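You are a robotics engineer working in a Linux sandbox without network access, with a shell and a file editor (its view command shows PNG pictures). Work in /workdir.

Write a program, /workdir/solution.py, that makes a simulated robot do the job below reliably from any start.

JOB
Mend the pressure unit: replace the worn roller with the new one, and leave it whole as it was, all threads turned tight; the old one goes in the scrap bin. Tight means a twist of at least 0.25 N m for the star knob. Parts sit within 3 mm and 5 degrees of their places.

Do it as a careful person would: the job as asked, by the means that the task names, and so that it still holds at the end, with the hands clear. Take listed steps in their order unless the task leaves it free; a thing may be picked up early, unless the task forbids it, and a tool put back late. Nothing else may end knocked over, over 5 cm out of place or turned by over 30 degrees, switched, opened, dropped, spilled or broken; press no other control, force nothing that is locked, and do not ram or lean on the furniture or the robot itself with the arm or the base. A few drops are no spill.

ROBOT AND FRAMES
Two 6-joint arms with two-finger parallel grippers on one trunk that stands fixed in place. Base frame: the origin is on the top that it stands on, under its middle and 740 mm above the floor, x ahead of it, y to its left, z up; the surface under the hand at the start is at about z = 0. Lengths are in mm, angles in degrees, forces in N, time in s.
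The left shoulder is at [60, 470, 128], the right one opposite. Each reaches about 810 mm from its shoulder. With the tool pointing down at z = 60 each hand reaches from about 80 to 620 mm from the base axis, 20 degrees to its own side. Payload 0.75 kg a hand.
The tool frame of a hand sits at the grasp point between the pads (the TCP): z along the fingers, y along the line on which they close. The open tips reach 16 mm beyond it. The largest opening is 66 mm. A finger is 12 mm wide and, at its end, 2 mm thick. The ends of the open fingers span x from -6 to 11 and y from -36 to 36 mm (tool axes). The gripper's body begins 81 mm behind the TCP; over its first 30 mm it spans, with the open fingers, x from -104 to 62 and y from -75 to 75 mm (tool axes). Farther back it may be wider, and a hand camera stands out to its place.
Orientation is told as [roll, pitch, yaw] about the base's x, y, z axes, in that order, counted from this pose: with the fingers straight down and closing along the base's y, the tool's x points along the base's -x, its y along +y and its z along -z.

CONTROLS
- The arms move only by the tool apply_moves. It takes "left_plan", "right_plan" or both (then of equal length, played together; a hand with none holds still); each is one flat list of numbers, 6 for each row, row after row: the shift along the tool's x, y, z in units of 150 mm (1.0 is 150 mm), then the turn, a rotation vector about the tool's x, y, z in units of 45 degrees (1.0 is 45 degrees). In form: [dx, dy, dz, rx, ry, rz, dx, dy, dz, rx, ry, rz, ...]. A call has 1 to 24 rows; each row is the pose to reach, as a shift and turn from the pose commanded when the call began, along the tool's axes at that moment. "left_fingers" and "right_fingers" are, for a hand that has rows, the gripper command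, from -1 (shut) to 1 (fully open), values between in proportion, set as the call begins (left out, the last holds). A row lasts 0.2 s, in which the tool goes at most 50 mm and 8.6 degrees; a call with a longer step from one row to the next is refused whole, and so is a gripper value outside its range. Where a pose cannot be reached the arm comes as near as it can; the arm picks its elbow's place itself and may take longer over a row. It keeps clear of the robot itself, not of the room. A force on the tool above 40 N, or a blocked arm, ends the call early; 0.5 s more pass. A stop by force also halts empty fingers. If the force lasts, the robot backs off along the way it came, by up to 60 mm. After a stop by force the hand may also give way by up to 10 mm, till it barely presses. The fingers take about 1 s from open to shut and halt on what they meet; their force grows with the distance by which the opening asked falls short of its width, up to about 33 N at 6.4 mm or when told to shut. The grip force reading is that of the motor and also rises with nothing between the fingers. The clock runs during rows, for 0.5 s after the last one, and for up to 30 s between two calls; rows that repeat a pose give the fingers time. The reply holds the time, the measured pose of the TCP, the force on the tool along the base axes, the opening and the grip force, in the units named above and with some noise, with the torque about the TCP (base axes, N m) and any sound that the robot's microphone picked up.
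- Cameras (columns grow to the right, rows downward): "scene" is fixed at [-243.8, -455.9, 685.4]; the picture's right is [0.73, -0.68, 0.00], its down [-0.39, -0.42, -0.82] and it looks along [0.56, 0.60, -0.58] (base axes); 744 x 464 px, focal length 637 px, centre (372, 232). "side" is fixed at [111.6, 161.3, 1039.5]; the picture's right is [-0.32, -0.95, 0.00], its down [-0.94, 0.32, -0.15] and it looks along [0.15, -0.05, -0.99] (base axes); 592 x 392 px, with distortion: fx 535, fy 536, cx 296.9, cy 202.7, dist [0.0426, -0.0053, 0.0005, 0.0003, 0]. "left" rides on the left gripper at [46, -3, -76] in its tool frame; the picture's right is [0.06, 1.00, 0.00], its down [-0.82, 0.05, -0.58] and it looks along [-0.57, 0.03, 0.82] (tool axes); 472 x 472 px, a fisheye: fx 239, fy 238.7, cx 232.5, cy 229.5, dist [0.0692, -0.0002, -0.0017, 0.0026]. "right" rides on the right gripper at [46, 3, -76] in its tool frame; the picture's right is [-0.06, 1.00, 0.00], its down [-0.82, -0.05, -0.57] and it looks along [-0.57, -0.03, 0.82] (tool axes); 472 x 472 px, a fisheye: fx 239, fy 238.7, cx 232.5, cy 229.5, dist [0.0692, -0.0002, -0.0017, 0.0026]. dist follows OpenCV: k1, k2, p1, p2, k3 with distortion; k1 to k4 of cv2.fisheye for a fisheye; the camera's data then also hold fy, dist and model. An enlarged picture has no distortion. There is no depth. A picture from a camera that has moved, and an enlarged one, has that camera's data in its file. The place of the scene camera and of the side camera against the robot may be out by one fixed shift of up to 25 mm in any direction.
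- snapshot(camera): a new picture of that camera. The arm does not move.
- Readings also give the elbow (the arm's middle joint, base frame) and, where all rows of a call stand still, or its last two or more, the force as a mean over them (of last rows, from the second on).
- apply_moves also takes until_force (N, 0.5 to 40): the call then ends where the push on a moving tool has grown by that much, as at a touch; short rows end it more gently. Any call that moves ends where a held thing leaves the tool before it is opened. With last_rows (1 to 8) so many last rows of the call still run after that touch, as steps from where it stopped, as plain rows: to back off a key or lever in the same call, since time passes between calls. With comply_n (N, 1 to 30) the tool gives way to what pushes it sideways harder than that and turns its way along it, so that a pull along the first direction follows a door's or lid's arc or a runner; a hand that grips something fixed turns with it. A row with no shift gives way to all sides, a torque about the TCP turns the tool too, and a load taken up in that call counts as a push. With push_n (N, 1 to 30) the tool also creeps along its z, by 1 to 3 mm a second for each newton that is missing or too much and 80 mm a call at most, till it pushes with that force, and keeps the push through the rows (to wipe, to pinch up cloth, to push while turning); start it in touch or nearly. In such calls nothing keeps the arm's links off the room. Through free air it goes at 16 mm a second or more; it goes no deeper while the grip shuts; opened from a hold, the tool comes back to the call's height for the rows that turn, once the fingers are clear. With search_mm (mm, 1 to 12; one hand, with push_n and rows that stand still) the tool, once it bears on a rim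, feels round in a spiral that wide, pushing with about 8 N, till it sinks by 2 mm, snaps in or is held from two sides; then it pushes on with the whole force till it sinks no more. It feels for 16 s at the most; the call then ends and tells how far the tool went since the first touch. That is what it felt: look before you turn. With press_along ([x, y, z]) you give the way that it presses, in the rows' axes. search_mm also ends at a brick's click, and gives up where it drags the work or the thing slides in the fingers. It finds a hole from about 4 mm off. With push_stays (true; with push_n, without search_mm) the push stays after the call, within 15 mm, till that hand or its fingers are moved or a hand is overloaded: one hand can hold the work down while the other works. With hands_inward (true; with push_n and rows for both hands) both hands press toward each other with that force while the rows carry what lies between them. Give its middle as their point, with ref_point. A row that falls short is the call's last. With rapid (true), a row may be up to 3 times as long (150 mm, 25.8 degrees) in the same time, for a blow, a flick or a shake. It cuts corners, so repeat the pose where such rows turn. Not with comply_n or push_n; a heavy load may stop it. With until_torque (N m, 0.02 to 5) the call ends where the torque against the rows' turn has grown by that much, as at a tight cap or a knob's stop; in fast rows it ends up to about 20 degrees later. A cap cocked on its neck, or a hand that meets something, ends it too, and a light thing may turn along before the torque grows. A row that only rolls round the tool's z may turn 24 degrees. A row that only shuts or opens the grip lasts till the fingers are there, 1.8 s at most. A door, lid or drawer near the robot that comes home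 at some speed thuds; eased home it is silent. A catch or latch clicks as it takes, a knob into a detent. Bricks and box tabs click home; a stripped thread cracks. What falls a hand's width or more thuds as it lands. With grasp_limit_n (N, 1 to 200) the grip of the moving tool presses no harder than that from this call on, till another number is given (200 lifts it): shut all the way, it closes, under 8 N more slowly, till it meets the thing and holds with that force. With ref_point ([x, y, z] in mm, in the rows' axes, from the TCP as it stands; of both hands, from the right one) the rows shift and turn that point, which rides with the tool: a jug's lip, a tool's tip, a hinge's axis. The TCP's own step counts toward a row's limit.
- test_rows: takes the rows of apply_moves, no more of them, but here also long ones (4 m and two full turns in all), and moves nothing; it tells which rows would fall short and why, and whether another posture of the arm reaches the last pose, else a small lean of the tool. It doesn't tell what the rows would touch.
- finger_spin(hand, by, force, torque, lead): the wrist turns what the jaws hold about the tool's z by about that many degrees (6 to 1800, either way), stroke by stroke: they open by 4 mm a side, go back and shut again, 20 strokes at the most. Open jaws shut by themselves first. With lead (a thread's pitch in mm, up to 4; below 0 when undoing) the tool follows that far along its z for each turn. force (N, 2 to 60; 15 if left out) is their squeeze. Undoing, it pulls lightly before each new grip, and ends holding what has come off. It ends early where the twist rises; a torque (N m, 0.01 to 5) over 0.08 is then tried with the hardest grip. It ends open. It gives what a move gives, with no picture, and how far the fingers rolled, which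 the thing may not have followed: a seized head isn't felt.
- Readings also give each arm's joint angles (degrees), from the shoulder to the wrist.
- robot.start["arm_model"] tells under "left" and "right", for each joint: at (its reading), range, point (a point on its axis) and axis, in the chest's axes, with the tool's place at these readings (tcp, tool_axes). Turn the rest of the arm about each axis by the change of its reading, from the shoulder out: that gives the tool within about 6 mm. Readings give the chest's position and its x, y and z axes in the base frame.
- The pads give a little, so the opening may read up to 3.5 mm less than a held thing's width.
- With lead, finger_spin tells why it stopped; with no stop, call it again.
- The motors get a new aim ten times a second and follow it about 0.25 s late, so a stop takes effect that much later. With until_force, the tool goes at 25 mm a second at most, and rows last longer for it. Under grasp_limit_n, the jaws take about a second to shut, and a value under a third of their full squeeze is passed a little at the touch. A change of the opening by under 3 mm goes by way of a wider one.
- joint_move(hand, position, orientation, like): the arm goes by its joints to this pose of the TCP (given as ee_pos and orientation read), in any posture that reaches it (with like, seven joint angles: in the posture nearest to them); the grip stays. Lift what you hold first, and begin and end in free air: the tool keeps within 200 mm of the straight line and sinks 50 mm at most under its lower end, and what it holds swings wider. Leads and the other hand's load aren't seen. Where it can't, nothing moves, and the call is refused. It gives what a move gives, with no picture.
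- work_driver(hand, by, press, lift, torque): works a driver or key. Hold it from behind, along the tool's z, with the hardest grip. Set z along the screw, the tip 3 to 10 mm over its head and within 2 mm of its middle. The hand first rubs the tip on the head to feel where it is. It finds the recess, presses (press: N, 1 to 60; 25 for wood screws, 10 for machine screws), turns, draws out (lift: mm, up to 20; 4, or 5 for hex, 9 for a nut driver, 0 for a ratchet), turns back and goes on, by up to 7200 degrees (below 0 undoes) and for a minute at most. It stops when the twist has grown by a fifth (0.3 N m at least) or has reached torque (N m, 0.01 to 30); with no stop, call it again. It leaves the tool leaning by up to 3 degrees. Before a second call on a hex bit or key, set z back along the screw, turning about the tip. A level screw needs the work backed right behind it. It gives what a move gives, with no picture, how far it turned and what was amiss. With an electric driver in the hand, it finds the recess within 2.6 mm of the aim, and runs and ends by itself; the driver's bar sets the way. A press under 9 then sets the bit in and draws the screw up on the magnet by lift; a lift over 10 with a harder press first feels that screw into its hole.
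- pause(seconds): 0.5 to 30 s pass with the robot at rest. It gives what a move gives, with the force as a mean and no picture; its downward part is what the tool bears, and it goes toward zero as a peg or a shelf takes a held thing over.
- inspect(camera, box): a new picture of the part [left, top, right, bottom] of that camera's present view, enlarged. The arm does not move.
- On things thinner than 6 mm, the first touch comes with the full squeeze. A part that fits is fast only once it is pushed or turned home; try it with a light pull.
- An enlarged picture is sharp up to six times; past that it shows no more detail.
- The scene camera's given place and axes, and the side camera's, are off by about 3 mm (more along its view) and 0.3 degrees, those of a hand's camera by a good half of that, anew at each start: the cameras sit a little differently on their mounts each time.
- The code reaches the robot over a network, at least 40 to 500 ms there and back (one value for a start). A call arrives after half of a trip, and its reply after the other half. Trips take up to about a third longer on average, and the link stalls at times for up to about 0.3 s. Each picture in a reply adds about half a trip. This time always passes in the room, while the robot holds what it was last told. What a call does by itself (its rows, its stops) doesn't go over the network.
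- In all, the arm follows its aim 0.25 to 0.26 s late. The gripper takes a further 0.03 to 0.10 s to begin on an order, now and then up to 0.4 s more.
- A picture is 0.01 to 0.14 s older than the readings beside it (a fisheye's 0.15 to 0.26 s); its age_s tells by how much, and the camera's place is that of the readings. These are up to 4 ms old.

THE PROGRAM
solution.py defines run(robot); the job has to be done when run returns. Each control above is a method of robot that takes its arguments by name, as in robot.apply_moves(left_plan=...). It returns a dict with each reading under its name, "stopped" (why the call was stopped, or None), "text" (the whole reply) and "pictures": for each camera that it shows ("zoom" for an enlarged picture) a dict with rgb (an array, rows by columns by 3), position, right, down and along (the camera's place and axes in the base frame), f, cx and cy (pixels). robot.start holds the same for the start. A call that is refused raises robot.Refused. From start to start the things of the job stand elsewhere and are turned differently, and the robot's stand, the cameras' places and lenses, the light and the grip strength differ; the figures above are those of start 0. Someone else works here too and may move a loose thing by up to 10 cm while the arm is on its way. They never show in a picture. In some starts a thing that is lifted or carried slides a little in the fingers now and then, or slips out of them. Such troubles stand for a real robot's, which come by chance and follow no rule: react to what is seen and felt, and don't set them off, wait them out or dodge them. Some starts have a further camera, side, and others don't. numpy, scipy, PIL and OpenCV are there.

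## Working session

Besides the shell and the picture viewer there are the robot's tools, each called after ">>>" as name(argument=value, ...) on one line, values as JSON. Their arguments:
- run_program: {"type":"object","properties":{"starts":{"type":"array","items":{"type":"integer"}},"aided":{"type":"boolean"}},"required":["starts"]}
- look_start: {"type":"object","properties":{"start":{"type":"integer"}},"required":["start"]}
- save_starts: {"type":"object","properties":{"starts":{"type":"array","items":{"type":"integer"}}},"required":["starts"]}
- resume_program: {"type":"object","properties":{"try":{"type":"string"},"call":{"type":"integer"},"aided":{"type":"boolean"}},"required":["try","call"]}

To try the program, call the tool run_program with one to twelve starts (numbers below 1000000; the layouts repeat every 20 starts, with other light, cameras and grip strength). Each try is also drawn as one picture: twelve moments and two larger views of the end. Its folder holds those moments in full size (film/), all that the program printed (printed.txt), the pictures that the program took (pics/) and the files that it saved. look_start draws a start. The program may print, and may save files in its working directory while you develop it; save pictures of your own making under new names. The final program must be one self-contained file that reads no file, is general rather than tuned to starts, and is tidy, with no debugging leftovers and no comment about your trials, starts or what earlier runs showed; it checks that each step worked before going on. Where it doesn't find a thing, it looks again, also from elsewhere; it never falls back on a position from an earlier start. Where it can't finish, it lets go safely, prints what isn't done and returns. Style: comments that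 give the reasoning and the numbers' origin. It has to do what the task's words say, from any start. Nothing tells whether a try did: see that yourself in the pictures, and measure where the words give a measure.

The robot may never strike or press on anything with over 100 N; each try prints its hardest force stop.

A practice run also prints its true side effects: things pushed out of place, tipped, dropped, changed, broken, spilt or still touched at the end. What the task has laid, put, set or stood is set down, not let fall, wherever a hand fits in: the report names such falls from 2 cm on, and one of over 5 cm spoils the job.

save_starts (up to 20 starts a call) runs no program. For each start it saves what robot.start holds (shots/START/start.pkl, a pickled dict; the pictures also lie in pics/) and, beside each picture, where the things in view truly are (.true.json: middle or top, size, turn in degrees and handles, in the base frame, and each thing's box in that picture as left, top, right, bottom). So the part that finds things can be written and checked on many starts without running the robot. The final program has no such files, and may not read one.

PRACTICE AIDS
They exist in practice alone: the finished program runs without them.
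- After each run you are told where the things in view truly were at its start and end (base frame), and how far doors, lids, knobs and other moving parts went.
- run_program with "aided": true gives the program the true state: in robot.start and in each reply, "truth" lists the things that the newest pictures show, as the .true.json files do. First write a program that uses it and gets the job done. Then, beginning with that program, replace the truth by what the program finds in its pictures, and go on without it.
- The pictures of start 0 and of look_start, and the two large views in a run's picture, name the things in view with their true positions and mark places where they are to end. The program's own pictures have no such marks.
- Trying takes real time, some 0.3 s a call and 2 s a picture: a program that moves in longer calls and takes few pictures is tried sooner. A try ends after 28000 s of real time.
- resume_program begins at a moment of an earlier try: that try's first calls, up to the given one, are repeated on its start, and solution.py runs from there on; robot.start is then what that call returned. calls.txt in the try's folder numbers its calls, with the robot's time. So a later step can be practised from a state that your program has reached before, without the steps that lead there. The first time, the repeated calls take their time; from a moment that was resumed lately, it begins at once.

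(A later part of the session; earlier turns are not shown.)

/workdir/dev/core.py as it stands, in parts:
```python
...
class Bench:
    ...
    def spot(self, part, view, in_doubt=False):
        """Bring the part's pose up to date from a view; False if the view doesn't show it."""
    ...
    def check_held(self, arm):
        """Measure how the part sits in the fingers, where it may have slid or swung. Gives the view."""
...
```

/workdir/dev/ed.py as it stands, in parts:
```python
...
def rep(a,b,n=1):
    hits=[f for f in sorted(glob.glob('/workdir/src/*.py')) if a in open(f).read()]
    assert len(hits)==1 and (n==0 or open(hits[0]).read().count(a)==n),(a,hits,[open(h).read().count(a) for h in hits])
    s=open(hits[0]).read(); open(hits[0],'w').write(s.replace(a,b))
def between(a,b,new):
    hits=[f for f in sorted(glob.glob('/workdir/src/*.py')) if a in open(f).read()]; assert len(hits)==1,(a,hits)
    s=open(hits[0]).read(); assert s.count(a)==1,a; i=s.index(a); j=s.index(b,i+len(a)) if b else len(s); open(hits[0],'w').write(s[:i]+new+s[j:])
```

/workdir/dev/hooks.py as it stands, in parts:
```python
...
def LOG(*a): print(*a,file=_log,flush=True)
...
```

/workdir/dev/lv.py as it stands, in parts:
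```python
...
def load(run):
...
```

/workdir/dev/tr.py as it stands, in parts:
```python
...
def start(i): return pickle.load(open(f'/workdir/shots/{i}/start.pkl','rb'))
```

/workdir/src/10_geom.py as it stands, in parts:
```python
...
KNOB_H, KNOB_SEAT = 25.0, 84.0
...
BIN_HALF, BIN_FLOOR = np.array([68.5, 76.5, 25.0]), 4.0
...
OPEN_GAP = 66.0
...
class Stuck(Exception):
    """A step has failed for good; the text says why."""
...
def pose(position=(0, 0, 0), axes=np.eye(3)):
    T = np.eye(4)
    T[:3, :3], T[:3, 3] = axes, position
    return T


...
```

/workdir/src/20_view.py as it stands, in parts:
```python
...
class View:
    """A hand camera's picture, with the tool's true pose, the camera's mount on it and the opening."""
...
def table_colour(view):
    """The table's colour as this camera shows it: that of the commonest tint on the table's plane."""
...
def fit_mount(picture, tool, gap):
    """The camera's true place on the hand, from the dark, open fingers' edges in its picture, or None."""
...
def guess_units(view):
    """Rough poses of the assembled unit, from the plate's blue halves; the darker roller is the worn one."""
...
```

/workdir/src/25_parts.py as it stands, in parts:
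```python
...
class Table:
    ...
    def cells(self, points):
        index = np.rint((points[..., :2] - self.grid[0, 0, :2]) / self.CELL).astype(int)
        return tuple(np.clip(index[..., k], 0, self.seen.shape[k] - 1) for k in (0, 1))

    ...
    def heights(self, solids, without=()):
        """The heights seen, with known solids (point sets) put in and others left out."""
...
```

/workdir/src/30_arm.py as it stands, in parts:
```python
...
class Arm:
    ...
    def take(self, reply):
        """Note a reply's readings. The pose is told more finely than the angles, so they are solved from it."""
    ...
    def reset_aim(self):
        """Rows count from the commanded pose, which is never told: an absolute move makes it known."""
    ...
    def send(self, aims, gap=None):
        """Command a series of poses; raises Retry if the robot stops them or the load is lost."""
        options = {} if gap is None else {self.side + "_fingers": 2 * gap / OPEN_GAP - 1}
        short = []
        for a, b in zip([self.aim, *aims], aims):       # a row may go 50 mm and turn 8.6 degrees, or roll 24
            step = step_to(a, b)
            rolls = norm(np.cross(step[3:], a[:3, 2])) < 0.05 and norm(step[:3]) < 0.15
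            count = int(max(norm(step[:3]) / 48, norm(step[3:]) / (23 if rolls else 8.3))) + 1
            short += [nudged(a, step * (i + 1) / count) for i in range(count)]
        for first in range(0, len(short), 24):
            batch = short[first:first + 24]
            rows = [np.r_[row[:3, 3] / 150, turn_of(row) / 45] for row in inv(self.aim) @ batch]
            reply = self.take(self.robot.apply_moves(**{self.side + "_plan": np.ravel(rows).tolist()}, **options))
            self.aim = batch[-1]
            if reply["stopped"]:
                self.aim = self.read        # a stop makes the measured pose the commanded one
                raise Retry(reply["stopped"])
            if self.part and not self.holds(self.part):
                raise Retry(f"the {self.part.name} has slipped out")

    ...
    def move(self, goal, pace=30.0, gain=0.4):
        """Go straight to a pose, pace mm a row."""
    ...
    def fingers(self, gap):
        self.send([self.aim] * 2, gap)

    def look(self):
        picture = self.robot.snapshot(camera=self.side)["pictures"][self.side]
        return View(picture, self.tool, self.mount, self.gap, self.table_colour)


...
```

```bash
cd /workdir; sed -n 1,330p src/40_job.py
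```

```text
# ---------------------------------------------------------------- finding, taking and laying down

# Points on the open hand: fingertips, the fingers' backs, their slides, the camera and the body.
HAND = np.array([[x, side * y, z, 1] for side in (-1, 1) for xs, ys, z in (
    ((-2, 9), (36,), 16), ((-6, 13), (44,), -5), ((-10, 17), (53,), -25), ((-17, 22), (45, 75), -50),
    ((35, 70), (0, 20), -65), ((-104, -60, -20, 20, 62), (0, 40, 75), -81)) for x in xs for y in ys])


class Bench:
    """Both arms, the table and the loose things on it."""

    def __init__(self, robot):
        self.robot = robot
        self.arms = [Arm(robot, side) for side in ("left", "right")]
        self.survey, self.table = Survey(self.arms), Table()
        self.parts = self.knob, self.plate, self.worn, self.new, self.bin = make_parts()
        self.busy = set(self.arms)

    def nearest_arm(self, point):
        return min(self.arms, key=lambda arm: norm(point[:2] - arm.shoulder[:2]))

    def heights(self, *without):
        """The table's heights, but for the given parts."""
        shapes = {part: carry(part.pose, part.rings) for part in self.parts if part.pose is not None}
        unit = [carry(self.survey.unit, block(np.array(half)))
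                for half in ((*BASE_HALF, BASE_TOP + 6), (PIN_X + ROLLER_R, ROLLER_R, STUD_TOP))]
        held = [arm.part for arm in self.arms]
        return self.table.heights(unit + [shapes[part] for part in shapes if part not in (*without, *held)],
                                  [shapes[part] for part in without if part not in held])

    def choose(self, arm, poses, costs, heights):
        """Of many tool poses the cheapest that is in reach and keeps the hand clear: (cost, pose)."""
        points = (poses @ HAND.T).transpose(0, 2, 1)
        depth = ndimage.maximum_filter(heights, 3)[self.table.cells(points)] + 1 - points[..., 2]
        # The heights are upper bounds, too high beside tall things, so a few points may seem to be under them.
        under = ramp(depth, 0, 15).sum(1)
        stretch = np.maximum(arm.stretch(poses), arm.stretch(raised(poses, 70)))
        costs = costs + 30 * under + np.maximum(stretch - REACH + 40, 0)
        for i in [i for i in np.argsort(costs) if stretch[i] < REACH and under[i] < 8][:60]:
            if arm.posture(poses[i]) is not None:
                return costs[i], poses[i]
        return np.inf, None

    def withdraw(self, arm):
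        """Take a hand up and to its own side, where the other one doesn't come."""
        if arm.tool[2, 3] < 150:
            arm.move(self.within_reach(arm, raised(arm.tool, 160 - arm.tool[2, 3])))
        arm.move(pose([260, 0.75 * arm.shoulder[1], 230], DOWN))
        self.busy.discard(arm)

    @staticmethod
    def within_reach(arm, T):
        while arm.stretch(T) > REACH:
            T = pose(5 * unit_vector((arm.shoulder - T[:3, 3]) * [1, 1, 0])) @ T
        return T

    def travel(self, arm, goal):
        """Up, across and down to a pose, with the load or the tips 15 mm above all that is on the way."""
        for other in self.busy - {arm}:
            self.withdraw(other)
        self.busy.add(arm)
        load = carry(arm.held, arm.part.rings) if arm.part else HAND[HAND[:, 2] > 0, :3]
        way = np.linspace(arm.tool[:3, 3], goal[:3, 3], 40)
        tallest = ndimage.maximum_filter(self.heights(), 29)[self.table.cells(way)].max()
        floor = min(tallest, KNOB_SEAT + KNOB_H) + 15
        lifts = [floor - carry(T, load)[..., 2].min() for T in (arm.tool, goal)]
        for T, lift in zip((arm.tool, goal), lifts):
            if lift > 3 and norm(step_to(arm.tool, goal)[[0, 1, 3, 4, 5]]) > 25:
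                arm.move(self.within_reach(arm, raised(T, lift)))
        arm.move(goal)

    def look(self, arm):
        view = arm.look()
        if view.camera[2, 3] > 200:
            self.table.add(view)
        return view

    def hover(self, arm, point, spin, distance=210):
        """Aim the tool at a point of the table, leaning toward the shoulder as far as the reach asks."""
        for lean in range(0, 45, 5):
            T = (upright(point, 0, arm.bearing(point)) @ turned(y=-lean) @ turned(z=spin)
                 @ pose([20, 0, distance], DOWN))
            if arm.stretch(T) < REACH - 15:
                break
        self.travel(arm, self.within_reach(arm, T))

    def spot(self, part, view, in_doubt=False):
        """Bring the part's pose up to date from a view; False if the view doesn't show it."""
        T, share = (None, 0) if part.pose is None else part.fit(view, part.pose, ON_TABLE)
        if share < GOOD_FIT or in_doubt:
            others = [each for each in self.parts if each not in (part, self.bin) and each.pose is not None]
            found = part.search(view, sum(each.cover(view, each.pose) for each in others))
            T = T if found is None and share > SURE_FIT else found
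        if T is not None:
            part.pose = T if part.pose is None else part.twin_near(T, part.pose)
        return T is not None

    def find(self, part):
        """Look where the part was last, then over the rest of the table, then from other sides."""
        def seen(place, spin, distance, in_doubt):
            arm = self.nearest_arm(place)
            self.hover(arm, place, spin, distance)
            return self.spot(part, self.look(arm), in_doubt)

        def in_range(T):
            return np.clip(T[:2, 3], [180, -420], [450, 420])

        places, last = [np.array([x, y]) for y in (-100, 100, -300, 300) for x in (380, 200)], part.pose
        if last is not None:
            places = [in_range(last)] + sorted(places, key=lambda place: norm(place - last[:2, 3]))
        for spin, place in itertools.product((0, 110, -110), places):
            if seen(place, spin, 210, False):       # what seems far off or tipped over gets a second look
                tipped = part.pose[2, 2] < 0.9
                if not tipped and norm(part.pose[:2, 3] - place) < 150:
                    return
                if seen(in_range(part.pose), spin, 150 if tipped else 210, True):
                    return
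            part.pose = last
        raise Stuck(f"the {part.name} is nowhere to be seen")

    def plan_grip(self, arm, part, most_tilt):
        """The best tool pose on a part as it lies, tilted about the closing line if need be."""
        tilts = np.arange(-most_tilt, most_tilt + 1, 15)
        tilted = np.array([pose(PADS) @ turned(y=tilt) @ pose(-PADS) for tilt in tilts])
        spin = turned(z=30 * (part is self.knob and part.pose[2, 2] < 0.9))     # tipped, it has two lobes level
        poses = ((part.pose @ part.twins @ spin @ part.grip)[:, None] @ tilted).reshape(-1, 4, 4)
        tilts = np.tile(tilts, len(part.twins))
        facing = poses[:, :3, 0] @ arm.tool[:3, 0]
        costs = (tilts ** 2 + lean_of(poses) ** 2) / 40 + 300 * np.abs(poses[:, 2, 1]) - 10 * facing
        if part is self.plate:      # its ends are alike, but if it can it goes back the way round that it was
            costs += 40 * (poses[:, :3, 0] @ part.pose[:3, 0] < 0)
        usable = poses[:, 2, 2] < -0.55
        return self.choose(arm, poses[usable], costs[usable], self.heights(part))

    def take(self, arm, part, grip):
        """Close the fingers on a part, looking from 60 mm away and again with them around it."""
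        self.travel(arm, raised(grip @ pose([0, 0, -30]), 30))
        for within in (None, (1, 1, 1, 1.5, 1.5, 2)):
            before, view = part.pose, self.look(arm)
            if not self.spot(part, view):
                raise Retry(f"the {part.name} is gone", part)
            moved = norm(step_to(before, part.pose))
            if moved > 25:      # the grip has to be planned anew; seen at the picture's edge, it needs a better look
                raise Retry(f"the {part.name} has moved", part if moved > 50 else None)
            grip = part.pose @ inv(before) @ grip
            if within is None:
                arm.move(grip @ pose([0, 0, -40]))
                arm.move(grip @ pose([0, 0, -3]), pace=10)
            else:
                arm.settle(grip, within=within)
        self.close(arm, part)

    def close(self, arm, part):
        arm.fingers(0)
        if not arm.holds(part):
            raise Retry(f"the fingers have missed the {part.name}", part)
        arm.part, arm.held = part, inv(arm.tool) @ part.pose
        arm.held[1, 3] = 0      # closing centres it

    def let_go(self, arm, back=45):
        if arm.part:
            arm.part.pose = arm.tool @ arm.held
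        arm.part = None
        arm.relax()
        arm.fingers(OPEN_GAP)
        if back:
            arm.move(arm.tool @ pose([0, 0, -back]), pace=12)

    def check_held(self, arm):
        """Measure how the part sits in the fingers, where it may have slid or swung. Gives the view."""
        part, view = arm.part, self.look(arm)
        pads = arm.tool @ pose(PADS)
        fits = []
        for slide, swing in itertools.product((0, 7, 14), (0, -20, 20)):
            guess = raised(pads @ turned(y=swing) @ pose(-PADS) @ arm.held, -slide)
            fits.append(part.fit(view, guess, IN_HAND, pads))
            if fits[-1][1] > SURE_FIT:
                break
        T, share = max(fits, key=lambda fit: fit[1])
        if share > GOOD_FIT:
            arm.held = inv(arm.tool) @ T
        part.pose = arm.tool @ arm.held
        view.clear *= 1 - part.cover(view, part.pose)
        return view

    def set_down(self, arm, place):
        """Lower the held part onto the surface at its pose place, by feel, and let go."""
        self.travel(arm, raised(place, 20) @ inv(arm.held))
        self.check_held(arm)
        arm.move(raised(place, 6) @ inv(arm.held), pace=8)
        arm.push(raised(place, -10) @ inv(arm.held), 2, 6)
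        self.let_go(arm)

    def park(self, arm, taker):
        """Stand the held part on a free piece of the table that the taker reaches well."""
        part = arm.part
        for rest in part.rests:     # gripped very askew, it can only be turned part of the way at a time
            lay = min(rest @ part.twins @ inv(arm.held), key=lambda T: T[2, 2])
            if lay[2, 2] < -0.55:
                break
        turns = np.array([turned(z=yaw) @ lay for yaw in range(0, 360, 20)])
        for _ in range(5):
            heights = self.heights()
            room = ndimage.distance_transform_edt(heights == 0) * Table.CELL
            away = self.table.distance(taker.shoulder)
            costs = (3 * np.maximum(part.radius + 35 - room, 0) + 0.15 * self.table.distance(arm.tool[:3, 3])
                     + np.maximum(np.abs(away - 370) - 80, 0))
            # An upright hand reaches 535 mm, a tilted one 670; at x under 130 the trunk is in the arms' way.
            good = (room > part.radius + 12) & (away < (535 if taker is arm else 670)) & (self.table.grid[..., 0] > 130)
            spots, costs = self.table.grid[::3, ::3][good[::3, ::3]], costs[::3, ::3][good[::3, ::3]]
            poses = np.repeat(turns[None], len(spots), 0)
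            poses[..., :3, 3] += spots[:, None]
            costs = costs[:, None] - 10 * turns[:, :3, 0] @ arm.tool[:3, 0]
            T = self.choose(arm, poses.reshape(-1, 4, 4), costs.ravel(), heights)[1]
            if T is None:
                break
            # Things may have been moved since the spot was seen: look past the load at it.
            place = T @ arm.held
            self.travel(arm, self.within_reach(arm, raised(T, 110) @ pose([-40, 0, 0])))
            view = self.check_held(arm)
            bare, seen = view.flat(Table.bare(view), self.table.grid)
            taken = seen & (bare < 0.5) & (self.table.distance(place[:3, 3]) < part.radius + 15)
            if taken.sum() < 12:
                return self.set_down(arm, place)
            self.table.seen[taken] = ROLLER_H
        raise Stuck(f"there is no room to lay the {part.name} down")

    def fetch(self, arm, part, most_tilt=0):
        """Get a part from the table into this hand. Out of reach or tipped over, it is stood anew first."""
        if arm.part:
            return
        for other in [each for each in self.arms if each.part]:
            self.park(other, arm)
        detour = 100        # what a handover counts against a grip of this hand's own, more each time
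        for _ in range(5):
            grip = self.plan_grip(arm, part, most_tilt)[1] if lean_of(part.pose) < 20 else None
            hand = arm
            if grip is None:
                plans = {each: self.plan_grip(each, part, 135) for each in self.arms}
                hand = min(plans, key=lambda each: plans[each][0] + detour * (each is not arm))
                detour *= 1 if hand is arm else 3
                if plans[hand][1] is None:
                    break
            self.take(hand, part, plans[hand][1] if grip is None else grip)
            hand.move(raised(hand.tool, 30), pace=10)
            self.check_held(hand)
            if grip is not None:
                return
            self.park(hand, arm)
        raise Stuck(f"the {part.name} lies where no hand can take it")


# ---------------------------------------------------------------- the job

class Job(Bench):

    def __init__(self, robot):
        super().__init__(robot)
        self.fitter = None          # the arm that works on the unit
        self.lost = []              # what has to be found anew before the work goes on
        self.running = [0.1]        # twists read while the knob ran free, beginning with a usual one
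        roller = pose([PIN_X, 0, ROLLER_SEAT + ROLLER_H / 2])
        self.seats = {self.knob: pose([0, 0, KNOB_SEAT + KNOB_H / 2]), self.worn: roller, self.new: roller,
                      self.plate: pose([0, 0, PLATE_SEAT + PLATE_HALF[2]])}
        # How far a part has to rise from its seat to leave its pin or the stud.
        self.depths = {self.knob: STUD_TOP - KNOB_SEAT, self.plate: STUD_TOP - PLATE_SEAT,
                       self.worn: PIN_TOP - ROLLER_SEAT, self.new: PIN_TOP - ROLLER_SEAT}

    def seat(self, part):
        return self.survey.unit @ self.seats[part]

    def off_seat(self, part):
        """How far the part is beside and above its seat, and how far it is turned from it."""
        step = step_to(self.seat(part), part.twin_near(part.pose, self.seat(part)))
        return norm(step[:2]), step[2], norm(step[3:] if part is self.plate else step[3:5])

    def on_unit(self, part):
        beside, above, _ = self.off_seat(part)
        return beside < 12 and above > -8

    def find_unit(self, places, guesses=()):
        """Look for the unit at these places, then elsewhere and from other sides."""
        for spin, place in itertools.product((0, 110), places + [np.array([300, y]) for y in (100, -100, 300, -300)]):
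            arm = self.fitter or self.nearest_arm(place)
            self.hover(arm, place, spin - arm.bearing(place))
            view = self.check_held(arm) if arm.part else arm.look()
            if self.survey.find_unit(arm, view, [*guesses] or guess_units(view)):
                self.fitter = arm
                return
        raise Stuck("the unit is nowhere to be seen")

    def calibrate(self, arm):
        """Learn an arm's errors from two views of the unit, with the wrist turned between them."""
        good = 0
        for spin in (-50, 110, 30, -110) if arm is self.fitter else (-60, 60, -120, 0, 120):
            self.hover(arm, self.survey.place, spin)
            view = arm.look()
            if self.survey.lock(arm, view):
                self.table.add(view)
                good += 1
                if good == 2:
                    break
        if arm.side not in self.survey.seen_from:
            raise Retry(f"the {arm.side} hand's camera does not make out the unit")

    def survey_table(self):
        """Calibrate both hands on the unit, and make sure that all is there before taking it apart."""
        guesses = []
        for arm in self.arms:
            picture = self.robot.start["pictures"][arm.side]
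            arm.mount = fit_mount(picture, arm.read, arm.gap)[0]
            view = View(picture, arm.tool, arm.mount, arm.gap)
            arm.table_colour = table_colour(view)
            guesses += [guess[:3, 3] for guess in guess_units(view)]
            arm.reset_aim()
        self.find_unit(guesses)
        for arm in sorted(self.arms, key=lambda arm: arm is not self.fitter):
            self.calibrate(arm)
        for part in self.knob, self.plate, self.worn:
            part.pose = self.seat(part)
        self.find(self.bin)
        self.find(self.new)

    def see_unit(self, view, needed=True):
        """Bring the unit's place and the arm's error up to date from a view over the unit."""
        arm = self.fitter
        pins = arm.part is not self.plate and self.on_unit(self.plate)      # they stand out on the blue plate only
        if not any(self.survey.update(arm, view, pins, reach, least, loose=least > 1)
                   for reach, least in ((7, 2), (16, 2), (5, 1))) and needed:
            raise Retry("the unit is not where it was", self.survey)
```

```bash
cd /workdir; sed -n 331,900p src/40_job.py; cat dev/hooks.py dev/mk.py dev/ed.py
```

```text
        if arm.part:
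            arm.part.pose = arm.tool @ arm.held

    def work_pose(self, part):
        """The tool's pose on a seated part: the camera over the roller's end, where it sees two bolts."""
        for yaw in (0, -20, 20) if part in (self.worn, self.new) else (0, 180):
            T = self.seat(part) @ turned(z=yaw) @ part.grip
            if self.fitter.posture(raised(T, 70)) is not None:
                return T
        raise Stuck("the unit is out of reach")

    def inspect(self, part):
        """Look at a part from just above its seat. False if it is not there, at any height on its pin."""
        self.travel(self.fitter, raised(self.work_pose(part), 50))
        view = self.look(self.fitter)
        self.see_unit(view)
        fits = []
        for rise in np.arange(0, self.depths[part] + 1, 6):
            fits += [part.fit(view, raised(self.seat(part), rise) @ turned(z=yaw), ON_PIN)
                     for yaw in ((0, 20, 40) if part is self.knob else (0,))]
            T, share = max(fits, key=lambda fit: fit[1])
            if share > SURE_FIT:
                break
        if share > GOOD_FIT:
            part.pose = T
        return share > GOOD_FIT

    def check_seated(self, part):
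        seen = self.inspect(part)
        beside, above, askew = self.off_seat(part)
        if not seen or beside > 2.5 or above > 2 or askew > 4:
            raise Retry(f"the {part.name} does not sit", part)

    def lift_off(self, part):
        """Draw the plate or a roller straight up off its pins."""
        arm = self.fitter
        if not self.inspect(part):
            raise Retry(f"the {part.name} is not in its place", part)
        grip = raised(self.work_pose(part), self.off_seat(part)[1])
        arm.move(raised(grip, 38))
        arm.settle(grip, within=(0.8, 0.8, 1, 1, 1, 1))
        self.close(arm, part)
        if arm.push(raised(self.work_pose(part), self.depths[part] + 8), 5, 14):
            raise Retry(f"the {part.name} jams on its pin")
        self.check_held(arm)
        # If it has slid in the fingers, it may still be on the pin.
        arm.push(raised(arm.tool, max(self.depths[part] + 8 - self.off_seat(part)[1], 0.1)), 5, 14)

    def align(self, part):
        """Hold the part 4 mm over its pin. Gives its seated pose, turned as it is held."""
        arm, depth = self.fitter, self.depths[part]
        # The first look is from a little aside, where the load leaves at least one bolt in view.
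        self.travel(arm, raised(self.work_pose(part) @ pose([25, 14, 0]) @ inv(part.grip), depth + 22) @ inv(self.as_held(part)))
        mouth = raised(pose(), -part.rests[0][2, 3])
        for attempt in range(4):
            self.see_unit(self.check_held(arm), needed=not attempt)
            seat = self.work_pose(part) @ inv(part.grip)
            goal, point = raised(seat, depth + 4) @ mouth, self.as_held(part) @ mouth
            if not attempt:
                arm.move(raised(goal, 14) @ inv(point), pace=10)
            elif norm(step_to(arm.tool @ point, goal)[:2]) < 0.8:
                break
            arm.settle(goal, point, within=(0.6, 0.6, 1.5, 0.8, 0.8, 0.6 if part is self.plate else 3))
        return seat

    def as_held(self, part):
        self.fitter.held = part.twin_near(self.fitter.held, inv(part.grip))
        return self.fitter.held

    def put_on(self, part):
        """Slide the plate or the new roller down over its pins, and see that it sits."""
        arm = self.fitter
        if arm.part or not self.on_unit(part):
            self.fetch(arm, part)
        elif self.off_seat(part)[1] > 2:
            self.lift_off(part)
        else:
            return self.check_seated(part)
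        for _ in range(5):
            seat = self.align(part)
            home = raised(seat, -5) @ inv(arm.held)
            while arm.push(home, 3, 9) and arm.tool[2, 3] > home[2, 3] + 9 and arm.rub():
                pass        # with half a millimetre of play it may hang on the pin's edge
            self.see_unit(self.check_held(arm), needed=False)
            if self.off_seat(part)[1] < 2:
                break
            arm.push(raised(seat, self.depths[part] + 8) @ inv(arm.held), 5, 14)
        self.let_go(arm)
        self.check_seated(part)

    def grip_knob(self, wrist):
        """Close on the knob on its stud, with the last joint within 30 degrees of the given angle."""
        arm, knob = self.fitter, self.knob
        angle = wrist - arm.q[5]
        angle += wrap(yaw_of(knob.pose) - yaw_of(arm.tool) - angle, 60)
        yaw = yaw_of(arm.tool) + angle
        arm.roll(angle)
        T, share = knob.fit(self.look(arm), upright(knob.pose[:2, 3], knob.pose[2, 3], yaw), np.array([4, 4, 2, 1, 1, 10.0]))
        if share < GOOD_FIT:
            raise Retry("the star knob is not on its stud", knob)
        knob.pose = upright(T[:2, 3], T[2, 3], yaw_of(T))
        arm.settle(knob.pose @ knob.grip, within=(0.7, 0.7, 1.5, 1, 1, 3))
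        self.close(arm, knob)

    def turn_knob(self, wrist):
        """Turn the last joint to this angle, following the thread up or down."""
        angle = wrist - self.fitter.q[5]
        self.fitter.roll(angle, PITCH * angle / 360)
        if angle < 0:
            self.running.append(self.fitter.twist)

    def reach_knob(self):
        """Bring the open fingers round the knob on its stud."""
        if not self.inspect(self.knob):
            raise Retry("the star knob is not on its stud", self.knob)
        self.fitter.move(raised(self.fitter.tool, -25))
        self.fitter.move(raised(self.fitter.tool, 10), pace=4)

    def undo_knob(self):
        arm = self.fitter
        self.reach_knob()
        for _ in range(10):
            self.grip_knob(30 - WRIST_END)
            self.turn_knob(WRIST_END)
            if not arm.push(raised(arm.tool, 14), 2, 9):
                self.check_held(arm)
                return
            self.let_go(arm, back=0)
        raise Retry("the star knob does not come off")

    def take_off(self, part, taker):
        """Take a part off the unit and lay it down where the taker reaches it."""
        if not self.fitter.part and self.on_unit(part):
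            self.undo_knob() if part is self.knob else self.lift_off(part)
        if self.fitter.part:
            self.park(self.fitter, taker)

    def take_off_knob(self):
        self.take_off(self.knob, self.fitter)

    def take_off_plate(self):
        self.take_off(self.plate, self.fitter)

    def in_bin(self, part):
        return (np.abs(carry(inv(self.bin.pose), part.pose[:3, 3])) < BIN_HALF + [-15, -15, 0]).all()

    def scrap_roller(self):
        arm = self.nearest_arm(self.bin.pose[:3, 3])
        self.take_off(self.worn, arm)
        if not arm.part:
            self.find(self.bin)
            if self.in_bin(self.worn):
                return
        self.fetch(arm, self.worn, 30)
        for _ in range(3):
            before = self.bin.pose
            poses = upright(before[:2, 3], BIN_FLOOR + ROLLER_H / 2) @ self.worn.twins @ inv(arm.held)
            poses = poses[poses[:, 2, 2] < 0]
            T = self.choose(arm, poses, -10 * poses[:, :3, 0] @ arm.tool[:3, 0], self.heights(self.bin))[1]
            if T is None:
                raise Stuck("the scrap bin is out of reach")
            self.travel(arm, self.within_reach(arm, raised(T, 130) @ pose([-40, 0, 0])))
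            if self.spot(self.bin, self.check_held(arm)) and norm(self.bin.pose[:2, 3] - before[:2, 3]) < 8:
                break
        self.set_down(arm, T @ arm.held)
        arm.move(raised(arm.tool, 40))
        if not self.spot(self.worn, self.look(arm)) or not self.in_bin(self.worn):
            raise Retry("the worn roller is not in the bin", self.worn)

    def fit_roller(self):
        self.put_on(self.new)

    def fit_plate(self):
        self.put_on(self.plate)

    def start_knob(self):
        """Set the knob on the stud and turn it until a light pull no longer lifts it."""
        arm = self.fitter
        self.fetch(arm, self.knob)
        for _ in range(4):
            arm.push(raised(self.align(self.knob), -3) @ inv(arm.held), 1.5, 4)
            self.turn_knob(-WRIST_END)
            if arm.push(raised(arm.tool, 8), 2, 9):
                return self.let_go(arm, back=0)
        raise Retry("the star knob's thread does not catch")

    def tighten(self):
        """Turn the knob on in steps, as far as the wrist goes. True once it is tight.

        On its seat the twist grows by 0.02 N m a degree. What the wrist reads while the knob
        runs free is taken for friction.
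        """
        arm, twist = self.fitter, 0.0
        arm.roll(-5, -PITCH / 2)
        while twist < TIGHT and arm.q[5] > 10 - WRIST_END:
            arm.send([arm.aim @ turned(z=12 if twist < 0.1 else 3)] * 2)
            twist = arm.twist - np.median(self.running)
            if twist < 0.1:
                self.running.append(arm.twist)
        return twist >= TIGHT

    def fit_knob(self):
        arm = self.fitter
        if arm.part or not self.on_unit(self.knob):
            self.start_knob()
        else:
            self.reach_knob()
        for _ in range(10):
            self.grip_knob(WRIST_END - 30)
            if self.off_seat(self.knob)[1] > 2:     # a stroke takes it 1 mm down
                self.turn_knob(-WRIST_END)
            elif self.tighten():
                self.let_go(arm)
                return self.check_seated(self.knob)
            self.let_go(arm, back=0)
        raise Retry("the star knob does not get tight")

    def recover(self):
        """After a slip or a knock: get the hand clear, and find what it has lost."""
        for arm in list(self.busy):
            part = arm.part
            if part and arm.holds(part):
                arm.relax()
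                if not self.on_unit(part):
                    arm.move(raised(arm.tool, 30), pace=10)
                    continue
            self.lost += [part] if part else []
            self.let_go(arm)
            arm.reset_aim()
        while self.lost:
            self.find_unit_again() if self.lost[-1] is self.survey else self.find_again(self.lost[-1])
            self.lost.pop()

    def find_unit_again(self):
        """Try the bolts' pattern up to 10 cm round the unit's last place; what sat on it has gone along."""
        before, riders = self.survey.unit, [part for part in self.seats if self.on_unit(part)]
        shifts = sorted(itertools.product(range(-100, 101, 20), repeat=2), key=norm)
        self.find_unit([before[:3, 3]], [before @ upright(shift, 0) for shift in shifts])
        for part in riders:
            part.pose = self.survey.unit @ inv(before) @ part.pose

    def find_again(self, part):
        if self.off_seat(part)[0] > 30 or not self.inspect(part):
            part.pose = upright(part.pose[:2, 3], 0, yaw_of(part.pose)) @ part.rests[0]
            self.find(part)

    def steps(self):
        return [(self.survey_table, "finding the parts"), (self.take_off_knob, "taking the star knob off"),
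                (self.take_off_plate, "taking the bridge plate off"), (self.scrap_roller, "scrapping the worn roller"),
                (self.fit_roller, "fitting the new roller"), (self.fit_plate, "fitting the bridge plate"),
                (self.fit_knob, "fitting and tightening the star knob")]

    def attempt(self, step):
        for tries in range(8):
            try:
                if tries:
                    self.recover()
                return step()
            except Retry as trouble:
                print(f"Trying again: {trouble.args[0]}.")
                self.lost += filter(None, trouble.args[1:])
        raise Stuck("it went wrong eight times")

    def leave(self):
        """Lay down what a hand still holds, and take both hands away."""
        for arm in list(self.busy):
            with contextlib.suppress(Stuck, Retry, self.robot.Refused):
                if arm.part and not self.on_unit(arm.part):
                    self.park(arm, arm)
            with contextlib.suppress(Retry, self.robot.Refused):
                if arm.part:
                    arm.push(raised(arm.tool, -arm.tool[2, 3]), 3, 8)
                if arm.gap < OPEN_GAP - 3:
                    self.let_go(arm)
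                self.withdraw(arm)


def run(robot):
    job = Job(robot)
    to_do = job.steps()
    try:
        while to_do:
            job.attempt(to_do[0][0])
            to_do.pop(0)
        print("The unit is mended, and the worn roller is in the scrap bin.")
    except (Stuck, robot.Refused) as reason:
        print(f"Stopped, as {reason}. Not done: {', '.join(name for _, name in to_do)}.")
    finally:
        job.leave()

# ======== DEV HOOKS
import pickle as _pk, time as _time, traceback as _tb, base64 as _b64, zlib as _zl
np.set_printoptions(precision=1,suppress=True,linewidth=220,floatmode='fixed')
_log=open('log.txt','w'); _views=open('views.pkl','wb'); _S={'n':0,'v':0,'job':None,'truth':{},'t':0,'d':0}
def LOG(*a): print(*a,file=_log,flush=True)
def rpy(T): return Rotation.from_matrix(T[:3,:3]@DOWN).as_euler('xyz',degrees=True)
def PS(T): return 'None' if T is None else f'{T[:3,3]} z{np.degrees(T[:3,2])} yaw {yaw_of(T):.1f}'
class Spy:
    def __init__(s,r): s.r=r; s.start=r.start; s.Refused=r.Refused
    def __getattr__(s,n):
        def f(**k):
            _S['n']+=1; _S['call']=n+' '+str({a:(len(b)//6 if a.endswith('plan') else np.round(b,2).tolist() if not isinstance(b,str) else b) for a,b in k.items() if a not in('like','hand')}).replace("'",'').replace('left_','').replace('right_','')
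            r=getattr(s.r,n)(**k)
            for t in r.get('truth',[]):
                if 'centre' in t:
                    v=(t['centre'],t['yaw'],t['tilt'])
                    if _S['truth'].get(t['name'],v)!=v: LOG('      TRUTH',t['name'],*v)
                    _S['truth'][t['name']]=v
            return r
        return f
_take=Arm.take
def take(s,r):
    _take(s,r); k=s.side; _S['t']=r['time_s']
    extra=[l for l in r['text'].split('\n') if not l.startswith(('left_','right_','time_s','chest','left joints','right joints'))]
    LOG(f"#{_S['n']} {r['time_s']} {k[0]} {_S.get('call','').replace('apply_moves ','')} -> {s.tool[:3,3]} {rpy(s.tool)} F{np.array(s.force)} Tz {s.twist} gap {s.gap}",*extra)
    if r.get('stopped') or any('ound' in l or 'hear' in l for l in extra): LOG('!!',_S['n'],*extra)
    return r
Arm.take=take
_look=Arm.look
def look(s):
    v=_look(s); _S['v']+=1; v.n=_S['v']-1; LOG(f"#{_S['n']} view {v.n}")
    _pk.dump(dict(side=s.side,pic=v.picture,tool=v.tool,mount=v.mount,gap=v.gap,table=s.table_colour,truth=dict(_S['truth']),call=_S['n'],unit=_S['job'].survey.unit,poses={p.name:p.pose for p in _S['job'].parts}),_views); _views.flush()
    return v
Arm.look=look
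_up=Survey.update
def up(s,arm,view,*a,**k):
    b=inv(s.unit)@arm.tool; _S['spots']=''; r=_up(s,arm,view,*a,**k); LOG('  . update v',view.n,r,_S['spots'],step_to(b,inv(s.unit)@arm.tool),'unit',s.place,'in unit',(inv(s.unit)@arm.tool)[:3,3])
    _pk.dump(dict(fix=view.n,tool=view.tool,unit=s.unit),_views); _views.flush()
    return r
Survey.update=up
_fs=find_spot
def find_spot(*a):
    r=_fs(*a); _S['spots']+='-' if r is None else 'x'; return r
_fit=Part.fit
def fit(s,view,guess,*a,**k):
    T,sh=_fit(s,view,guess,*a,**k); LOG(f'  . fit v {view.n} {s.name} {sh:.2f}',step_to(guess,T),PS(T),'in hand',(inv(view.tool)@T)[:3,3],'true',_S['truth'].get(s.name,''))
    _pk.dump(dict(fit=view.n,name=s.name,guess=guess,T=T,share=sh,a=a,k=k),_views)
    return T,sh
Part.fit=fit
def _wrap(C,n):
    f=getattr(C,n)
    def g(s,*a,**k):
        d=lambda x: getattr(x,'name',None) or getattr(x,'side',None) or (f'{x[:3,3]}' if getattr(x,'shape',0)==(4,4) else 'view' if isinstance(x,View) else ' '.join(map(d,x)) if isinstance(x,tuple) else f'{x:.2f}' if isinstance(x,float) else getattr(x,'__name__',None) or str(x))
        LOG('>'*(_S['d']+1),n,*map(d,a),f"#{_S['n']} t{_S['t']}"); _S['d']+=1
        try:
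            r=f(s,*a,**k)
            if r is not None and not isinstance(r,View): LOG('<'*_S['d'],n,d(r))
            return r
        except (Retry,Stuck) as e:
            if not hasattr(e,'told'): e.told=1; LOG('!!',_S['n'],n,repr(e))
            raise
        finally: _S['d']-=1
    setattr(C,n,g)
for C in (Bench,Job):
    for n,f in list(vars(C).items()):
        if callable(f) and not isinstance(f,staticmethod) and n not in ('__init__','nearest_arm','heights','look','seat','off_seat','on_unit','work_pose','as_held','steps','see_unit','check_held','spot','travel','choose','in_bin'): _wrap(C,n)
for n in ('push','settle'): _wrap(Arm,n)
def _state(job):
    P=list(job.parts)
    return dict(n=_S['n'],arms=[{**{k:getattr(a,k) for k in ('error','aim','mount','table_colour','held','drag')},'L':{k and P.index(k):v for k,v in a.leads.items()},'part':P.index(a.part) if a.part else None} for a in job.arms],
        survey=dict(place=job.survey.place,cov=job.survey.cov,seen_from=job.survey.seen_from),seen=job.table.seen.astype(np.int16),poses=[p.pose for p in P],busy=[a in job.busy for a in job.arms],fitter=job.arms.index(job.fitter) if job.fitter else None)
def CHECK(name): _pk.dump(_state(_S['job']),open(f'state_{name}.pkl','wb')); LOG('CHECK',name,_S['n'],_S['t'])
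def RESTORE(job,blob):
    st=_pk.loads(_zl.decompress(_b64.b64decode(blob))); _S['n']=st['n']
    for a,d in zip(job.arms,st['arms']): l=d.pop('lead',None); vars(a).update(d); a.leads={None:l} if l is not None else {None if k is None else job.parts[k]:v for k,v in d['L'].items()}; a.part=None if d['part'] is None else job.parts[d['part']]
    vars(job.survey).update(st['survey']); job.table.seen=st['seen'].astype(float); job.fitter=job.arms[st['fitter']]
    for p,T in zip(job.parts,st['poses']): p.pose=T
    job.busy={a for a,b in zip(job.arms,st['busy']) if b}
_RESUME=None
_ji=Job.__init__
def ji(s,robot):
    _S['job']=s; _ji(s,robot)
    if _RESUME: RESTORE(s,_RESUME[1])
Job.__init__=ji
_steps=Job.steps
def steps(s):
    out=[]
    for i,st in enumerate(_steps(s)):
        if _RESUME and i<_RESUME[0]: continue
        def mk(i,f):
            def g():
                if i not in _S: _S[i]=1; CHECK(i)
                return f()
            return g
        out.append(tuple(mk(i,x) if callable(x) else x for x in st) if isinstance(st,tuple) else mk(i,st))
    return out
Job.steps=steps
_run=run
def run(robot):
    try: _run(Spy(robot))
    except Exception: LOG('!! CRASH',_tb.format_exc()); print(_tb.format_exc()[-300:])
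    CHECK('end'); print('calls',_S['n'],'t',_S['t'],'cpu',round(_time.process_time()))
"""mk.py [run checkpoint [extra.py]]: dev solution"""
import sys,glob,zlib,base64,pickle
core=''.join(open(f).read() for f in sorted(glob.glob('/workdir/src/*.py'))); open('/workdir/dev/core.py','w').write(core)
s=core+open('/workdir/dev/hooks.py').read()
if len(sys.argv)>2:
    b=open(f'/workdir/runs/{sys.argv[1]}/state_{sys.argv[2]}.pkl','rb').read(); print('resume at call',pickle.loads(b)['n'])
    s+=f"\n_RESUME=({sys.argv[2] if sys.argv[2].isdigit() else 99},{base64.b64encode(zlib.compress(b))!r})\n"
if len(sys.argv) in (2,4): s+=open(sys.argv[-1]).read()
open('/workdir/solution.py','w').write(s); compile(s,'s','exec')
import glob
def rep(a,b,n=1):
    hits=[f for f in sorted(glob.glob('/workdir/src/*.py')) if a in open(f).read()]
    assert len(hits)==1 and (n==0 or open(hits[0]).read().count(a)==n),(a,hits,[open(h).read().count(a) for h in hits])
    s=open(hits[0]).read(); open(hits[0],'w').write(s.replace(a,b))
def between(a,b,new):
    hits=[f for f in sorted(glob.glob('/workdir/src/*.py')) if a in open(f).read()]; assert len(hits)==1,(a,hits)
    s=open(hits[0]).read(); assert s.count(a)==1,a; i=s.index(a); j=s.index(b,i+len(a)) if b else len(s); open(hits[0],'w').write(s[:i]+new+s[j:])
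```

```bash
cd /workdir/dev; cat > /tmp/p1.py <<'EOF'
from ed import *
rep('''            reply = self.take(self.robot.apply_moves(**{self.side + "_plan": np.ravel(rows).tolist()}, **options))
''','''            reply = self.robot.apply_moves(**{self.side + "_plan": np.ravel(rows).tolist()}, **options)
            self.take(reply)
''')
rep('''        guesses = []
        for arm in self.arms:
            picture = self.robot.start["pictures"][arm.side]
            arm.mount = fit_mount(picture, arm.read, arm.gap)[0]
            view = View(picture, arm.tool, arm.mount, arm.gap)
            arm.table_colour = table_colour(view)
            guesses += [guess[:3, 3] for guess in guess_units(view)]
            arm.reset_aim()
        self.find_unit(guesses)
''','''        views = [self.first_view(arm) for arm in self.arms]
        self.find_unit([guess[:3, 3] for view in views for guess in guess_units(view)])
''')
rep('''    def find_unit(self, places, guesses=()):
''','''    def first_view(self, arm):
        """Learn how the camera sits on its hand and how it shows the table's colour."""
        for again in range(4):
            if again:       # something dark may lie behind the fingers
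                arm.move(pose([-30, 0.08 * arm.shoulder[1], 0]) @ arm.tool)
            picture = arm.picture()
            mount = fit_mount(picture, arm.read, arm.gap)
            view = None if mount is None else View(picture, arm.tool, mount, arm.gap)
            arm.reset_aim()
            if view:
                arm.mount, arm.table_colour = mount, table_colour(view)
                return view
        raise Stuck(f"the {arm.side} hand's camera does not show its fingers")

    def find_unit(self, places, guesses=()):
''')
rep('''    def look(self):
        picture = self.robot.snapshot(camera=self.side)["pictures"][self.side]
        return View(picture, self.tool, self.mount, self.gap, self.table_colour)
''','''    def picture(self):
        return self.robot.snapshot(camera=self.side)["pictures"][self.side]

    def look(self):
        return View(self.picture(), self.tool, self.mount, self.gap, self.table_colour)
''')
EOF
python3 - < /tmp/p1.py; cd ..; ls runs | tail -5; ls shots | head -50; ls runs/020*/ | head -20; sed -n 1,30p runs/020*/*/calls.txt 2>/dev/null | cut -c1-200 | head -20
```

```text
024_start42
025_start25
026_start49
027_start47
028_start47
0
1
10
11
12
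13
14
15
16
17
18
19
2
3
4
5
6
7
8
9
runs/020_start19/:
calls.txt
film
film.png
log.txt
pics
printed.txt
solution.py
state_0.pkl
state_1.pkl
state_2.pkl
state_3.pkl
state_4.pkl
state_5.pkl
state_6.pkl
state_end.pkl
views.pkl

runs/020_start40/:
calls.txt
```

```bash
cd /workdir; grep -n "first_view" -A14 src/40_job.py | head -50; grep -n "def picture" -A6 src/30_arm.py; grep -n "apply_moves" -B1 -A3 src/30_arm.py; head -8 runs/020_start19/calls.txt | cut -c1-160
```

```text
281:    def first_view(self, arm):
282-        """Learn how the camera sits on its hand and how it shows the table's colour."""
283-        for again in range(4):
284-            if again:       # something dark may lie behind the fingers
285-                arm.move(pose([-30, 0.08 * arm.shoulder[1], 0]) @ arm.tool)
286-            picture = arm.picture()
287-            mount = fit_mount(picture, arm.read, arm.gap)
288-            view = None if mount is None else View(picture, arm.tool, mount, arm.gap)
289-            arm.reset_aim()
290-            if view:
291-                arm.mount, arm.table_colour = mount, table_colour(view)
292-                return view
293-        raise Stuck(f"the {arm.side} hand's camera does not show its fingers")
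294-
295-    def find_unit(self, places, guesses=()):
--
322:        views = [self.first_view(arm) for arm in self.arms]
323-        self.find_unit([guess[:3, 3] for view in views for guess in guess_units(view)])
324-        for arm in sorted(self.arms, key=lambda arm: arm is not self.fitter):
325-            self.calibrate(arm)
326-        for part in self.knob, self.plate, self.worn:
327-            part.pose = self.seat(part)
328-        self.find(self.bin)
329-        self.find(self.new)
330-
331-    def see_unit(self, view, needed=True):
332-        """Bring the unit's place and the arm's error up to date from a view over the unit."""
333-        arm = self.fitter
334-        pins = arm.part is not self.plate and self.on_unit(self.plate)      # they stand out on the blue plate only
335-        if not any(self.survey.update(arm, view, pins, reach, least, loose=least > 1)
336-                   for reach, least in ((7, 2), (16, 2), (5, 1))) and needed:
230:    def picture(self):
231-        return self.robot.snapshot(camera=self.side)["pictures"][self.side]
232-
233-    def look(self):
234-        return View(self.picture(), self.tool, self.mount, self.gap, self.table_colour)
235-
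236-
99-            rows = [np.r_[row[:3, 3] / 150, turn_of(row) / 45] for row in inv(self.aim) @ batch]
100:            reply = self.robot.apply_moves(**{self.side + "_plan": np.ravel(rows).tolist()}, **options)
101-            self.take(reply)
102-            self.aim = batch[-1]
103-            if reply["stopped"]:
1 0.9 s joint_move
2 1.9 s joint_move
3 5.1 s apply_moves
4 6.9 s apply_moves
5 7.0 s snapshot
6 11.3 s apply_moves
7 11.4 s snapshot
8 17.0 s apply_moves
```

```bash
cd /workdir; grep -n "snapshot" runs/00[2-6]*/solution.py | head -10; ls runs/002*/ | head
```

```text
runs/002_start0/solution.py:34:        z=robot.snapshot(camera='left'); out.append(z)
runs/003_start0/solution.py:31:        z=robot.snapshot(camera=A.side); out.append((A.side,A.p.copy(),A.R.copy(),r,z))
runs/003_start1/solution.py:31:        z=robot.snapshot(camera=A.side); out.append((A.side,A.p.copy(),A.R.copy(),r,z))
runs/003_start10/solution.py:31:        z=robot.snapshot(camera=A.side); out.append((A.side,A.p.copy(),A.R.copy(),r,z))
runs/003_start2/solution.py:31:        z=robot.snapshot(camera=A.side); out.append((A.side,A.p.copy(),A.R.copy(),r,z))
runs/005_start0/solution.py:387:        picture = self.robot.snapshot(camera=self.side)["pictures"][self.side]
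runs/005_start1/solution.py:387:        picture = self.robot.snapshot(camera=self.side)["pictures"][self.side]
runs/006_start0/solution.py:387:        picture = self.robot.snapshot(camera=self.side)["pictures"][self.side]
runs/006_start10/solution.py:387:        picture = self.robot.snapshot(camera=self.side)["pictures"][self.side]
runs/006_start5/solution.py:387:        picture = self.robot.snapshot(camera=self.side)["pictures"][self.side]
calls.txt
film
film.png
out.pkl
pics
printed.txt
solution.py
```

```bash
cd /workdir; python3 - <<'EOF'
import pickle,glob
o=pickle.load(open('runs/003_start1/out.pkl','rb'))
for e in o[:6]:
    if isinstance(e,tuple) and len(e)==5:
        s,p,R,r,z=e
        print([k for k in z if k!='pictures'][:30]) if e is o[0] or e is o[1] else None
        print(r['time_s'],r[s+'_ee_pos'],r[s+'_orientation'],z.get('time_s'),z.get(s+'_ee_pos'),z.get(s+'_orientation'))
EOF
```

```text
['stopped', 'text', 'taken', 'truth']
3.3 [309.2, 101.1, 241.6] [0.0, 0.1, -0.1] None None None
['stopped', 'text', 'taken', 'truth']
5.4 [310.3, 100.2, 186.4] [0.3, 0.3, 0.0] None None None
7.3 [309.6, 101.1, 151.8] [-0.2, -0.1, 0.1] None None None
9.2 [309.8, 100.2, 186.6] [0.4, 0.4, 0.0] None None None
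11.1 [310.9, 73.0, 193.9] [-0.3, -0.1, -0.1] None None None
13.1 [311.2, 97.7, 179.7] [1.0, 0.8, 0.1] None None None
```

```bash
cd /workdir/dev; cat > /tmp/p1.py <<'EOF'
from ed import *
between('''        for again in range(4):
''','''        raise Stuck(f"the {arm.side} hand's camera does not show its fingers")''','''        arm.reset_aim()
        for _ in range(4):
            arm.fingers(OPEN_GAP)
            picture = arm.picture()
            arm.mount = fit_mount(picture, arm.read, arm.gap)
            if arm.mount is not None:
                view = View(picture, arm.tool, arm.mount, arm.gap)
                arm.table_colour = table_colour(view)
                return view
            arm.move(pose([-30, 0.08 * arm.shoulder[1], 0]) @ arm.tool)     # for another backdrop to the fingers
''')
# travel floor
rep('''        floor = min(tallest, KNOB_SEAT + KNOB_H) + 15
''','''        # Nothing loose is taller than the unit, and the bin may have been moved onto the way.
        floor = np.clip(tallest, 2 * BIN_HALF[2], KNOB_SEAT + KNOB_H) + 15
''')
rep('''        tallest = ndimage.maximum_filter(self.heights(), 29)[self.table.cells(way)].max()
''','''        tallest = ndimage.maximum_filter(self.heights(), 29)[self.table.cells(way)].max()      # within 70 mm
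''')
rep('''            return self.spot(part, self.look(arm), in_doubt)
''','''            return self.spot(part, self.check_held(arm) if arm.part else self.look(arm), in_doubt)
''')
EOF
python3 - < /tmp/p1.py; sed -i 's/    if r.get(.stopped.) or any(.ound. in l or .hear. in l for l in extra): LOG(.!!.,_S\[.n.\],\*extra)\n    return r//' hooks.py; python3 - <<'EOF'
s=open('/workdir/dev/hooks.py').read()
a="LOG('!!',_S['n'],*extra)\n    return r\n"
assert a in s
open('/workdir/dev/hooks.py','w').write(s.replace(a,"LOG('!!',_S['n'],*extra)\n"))
EOF
```

```text
(no output)
```

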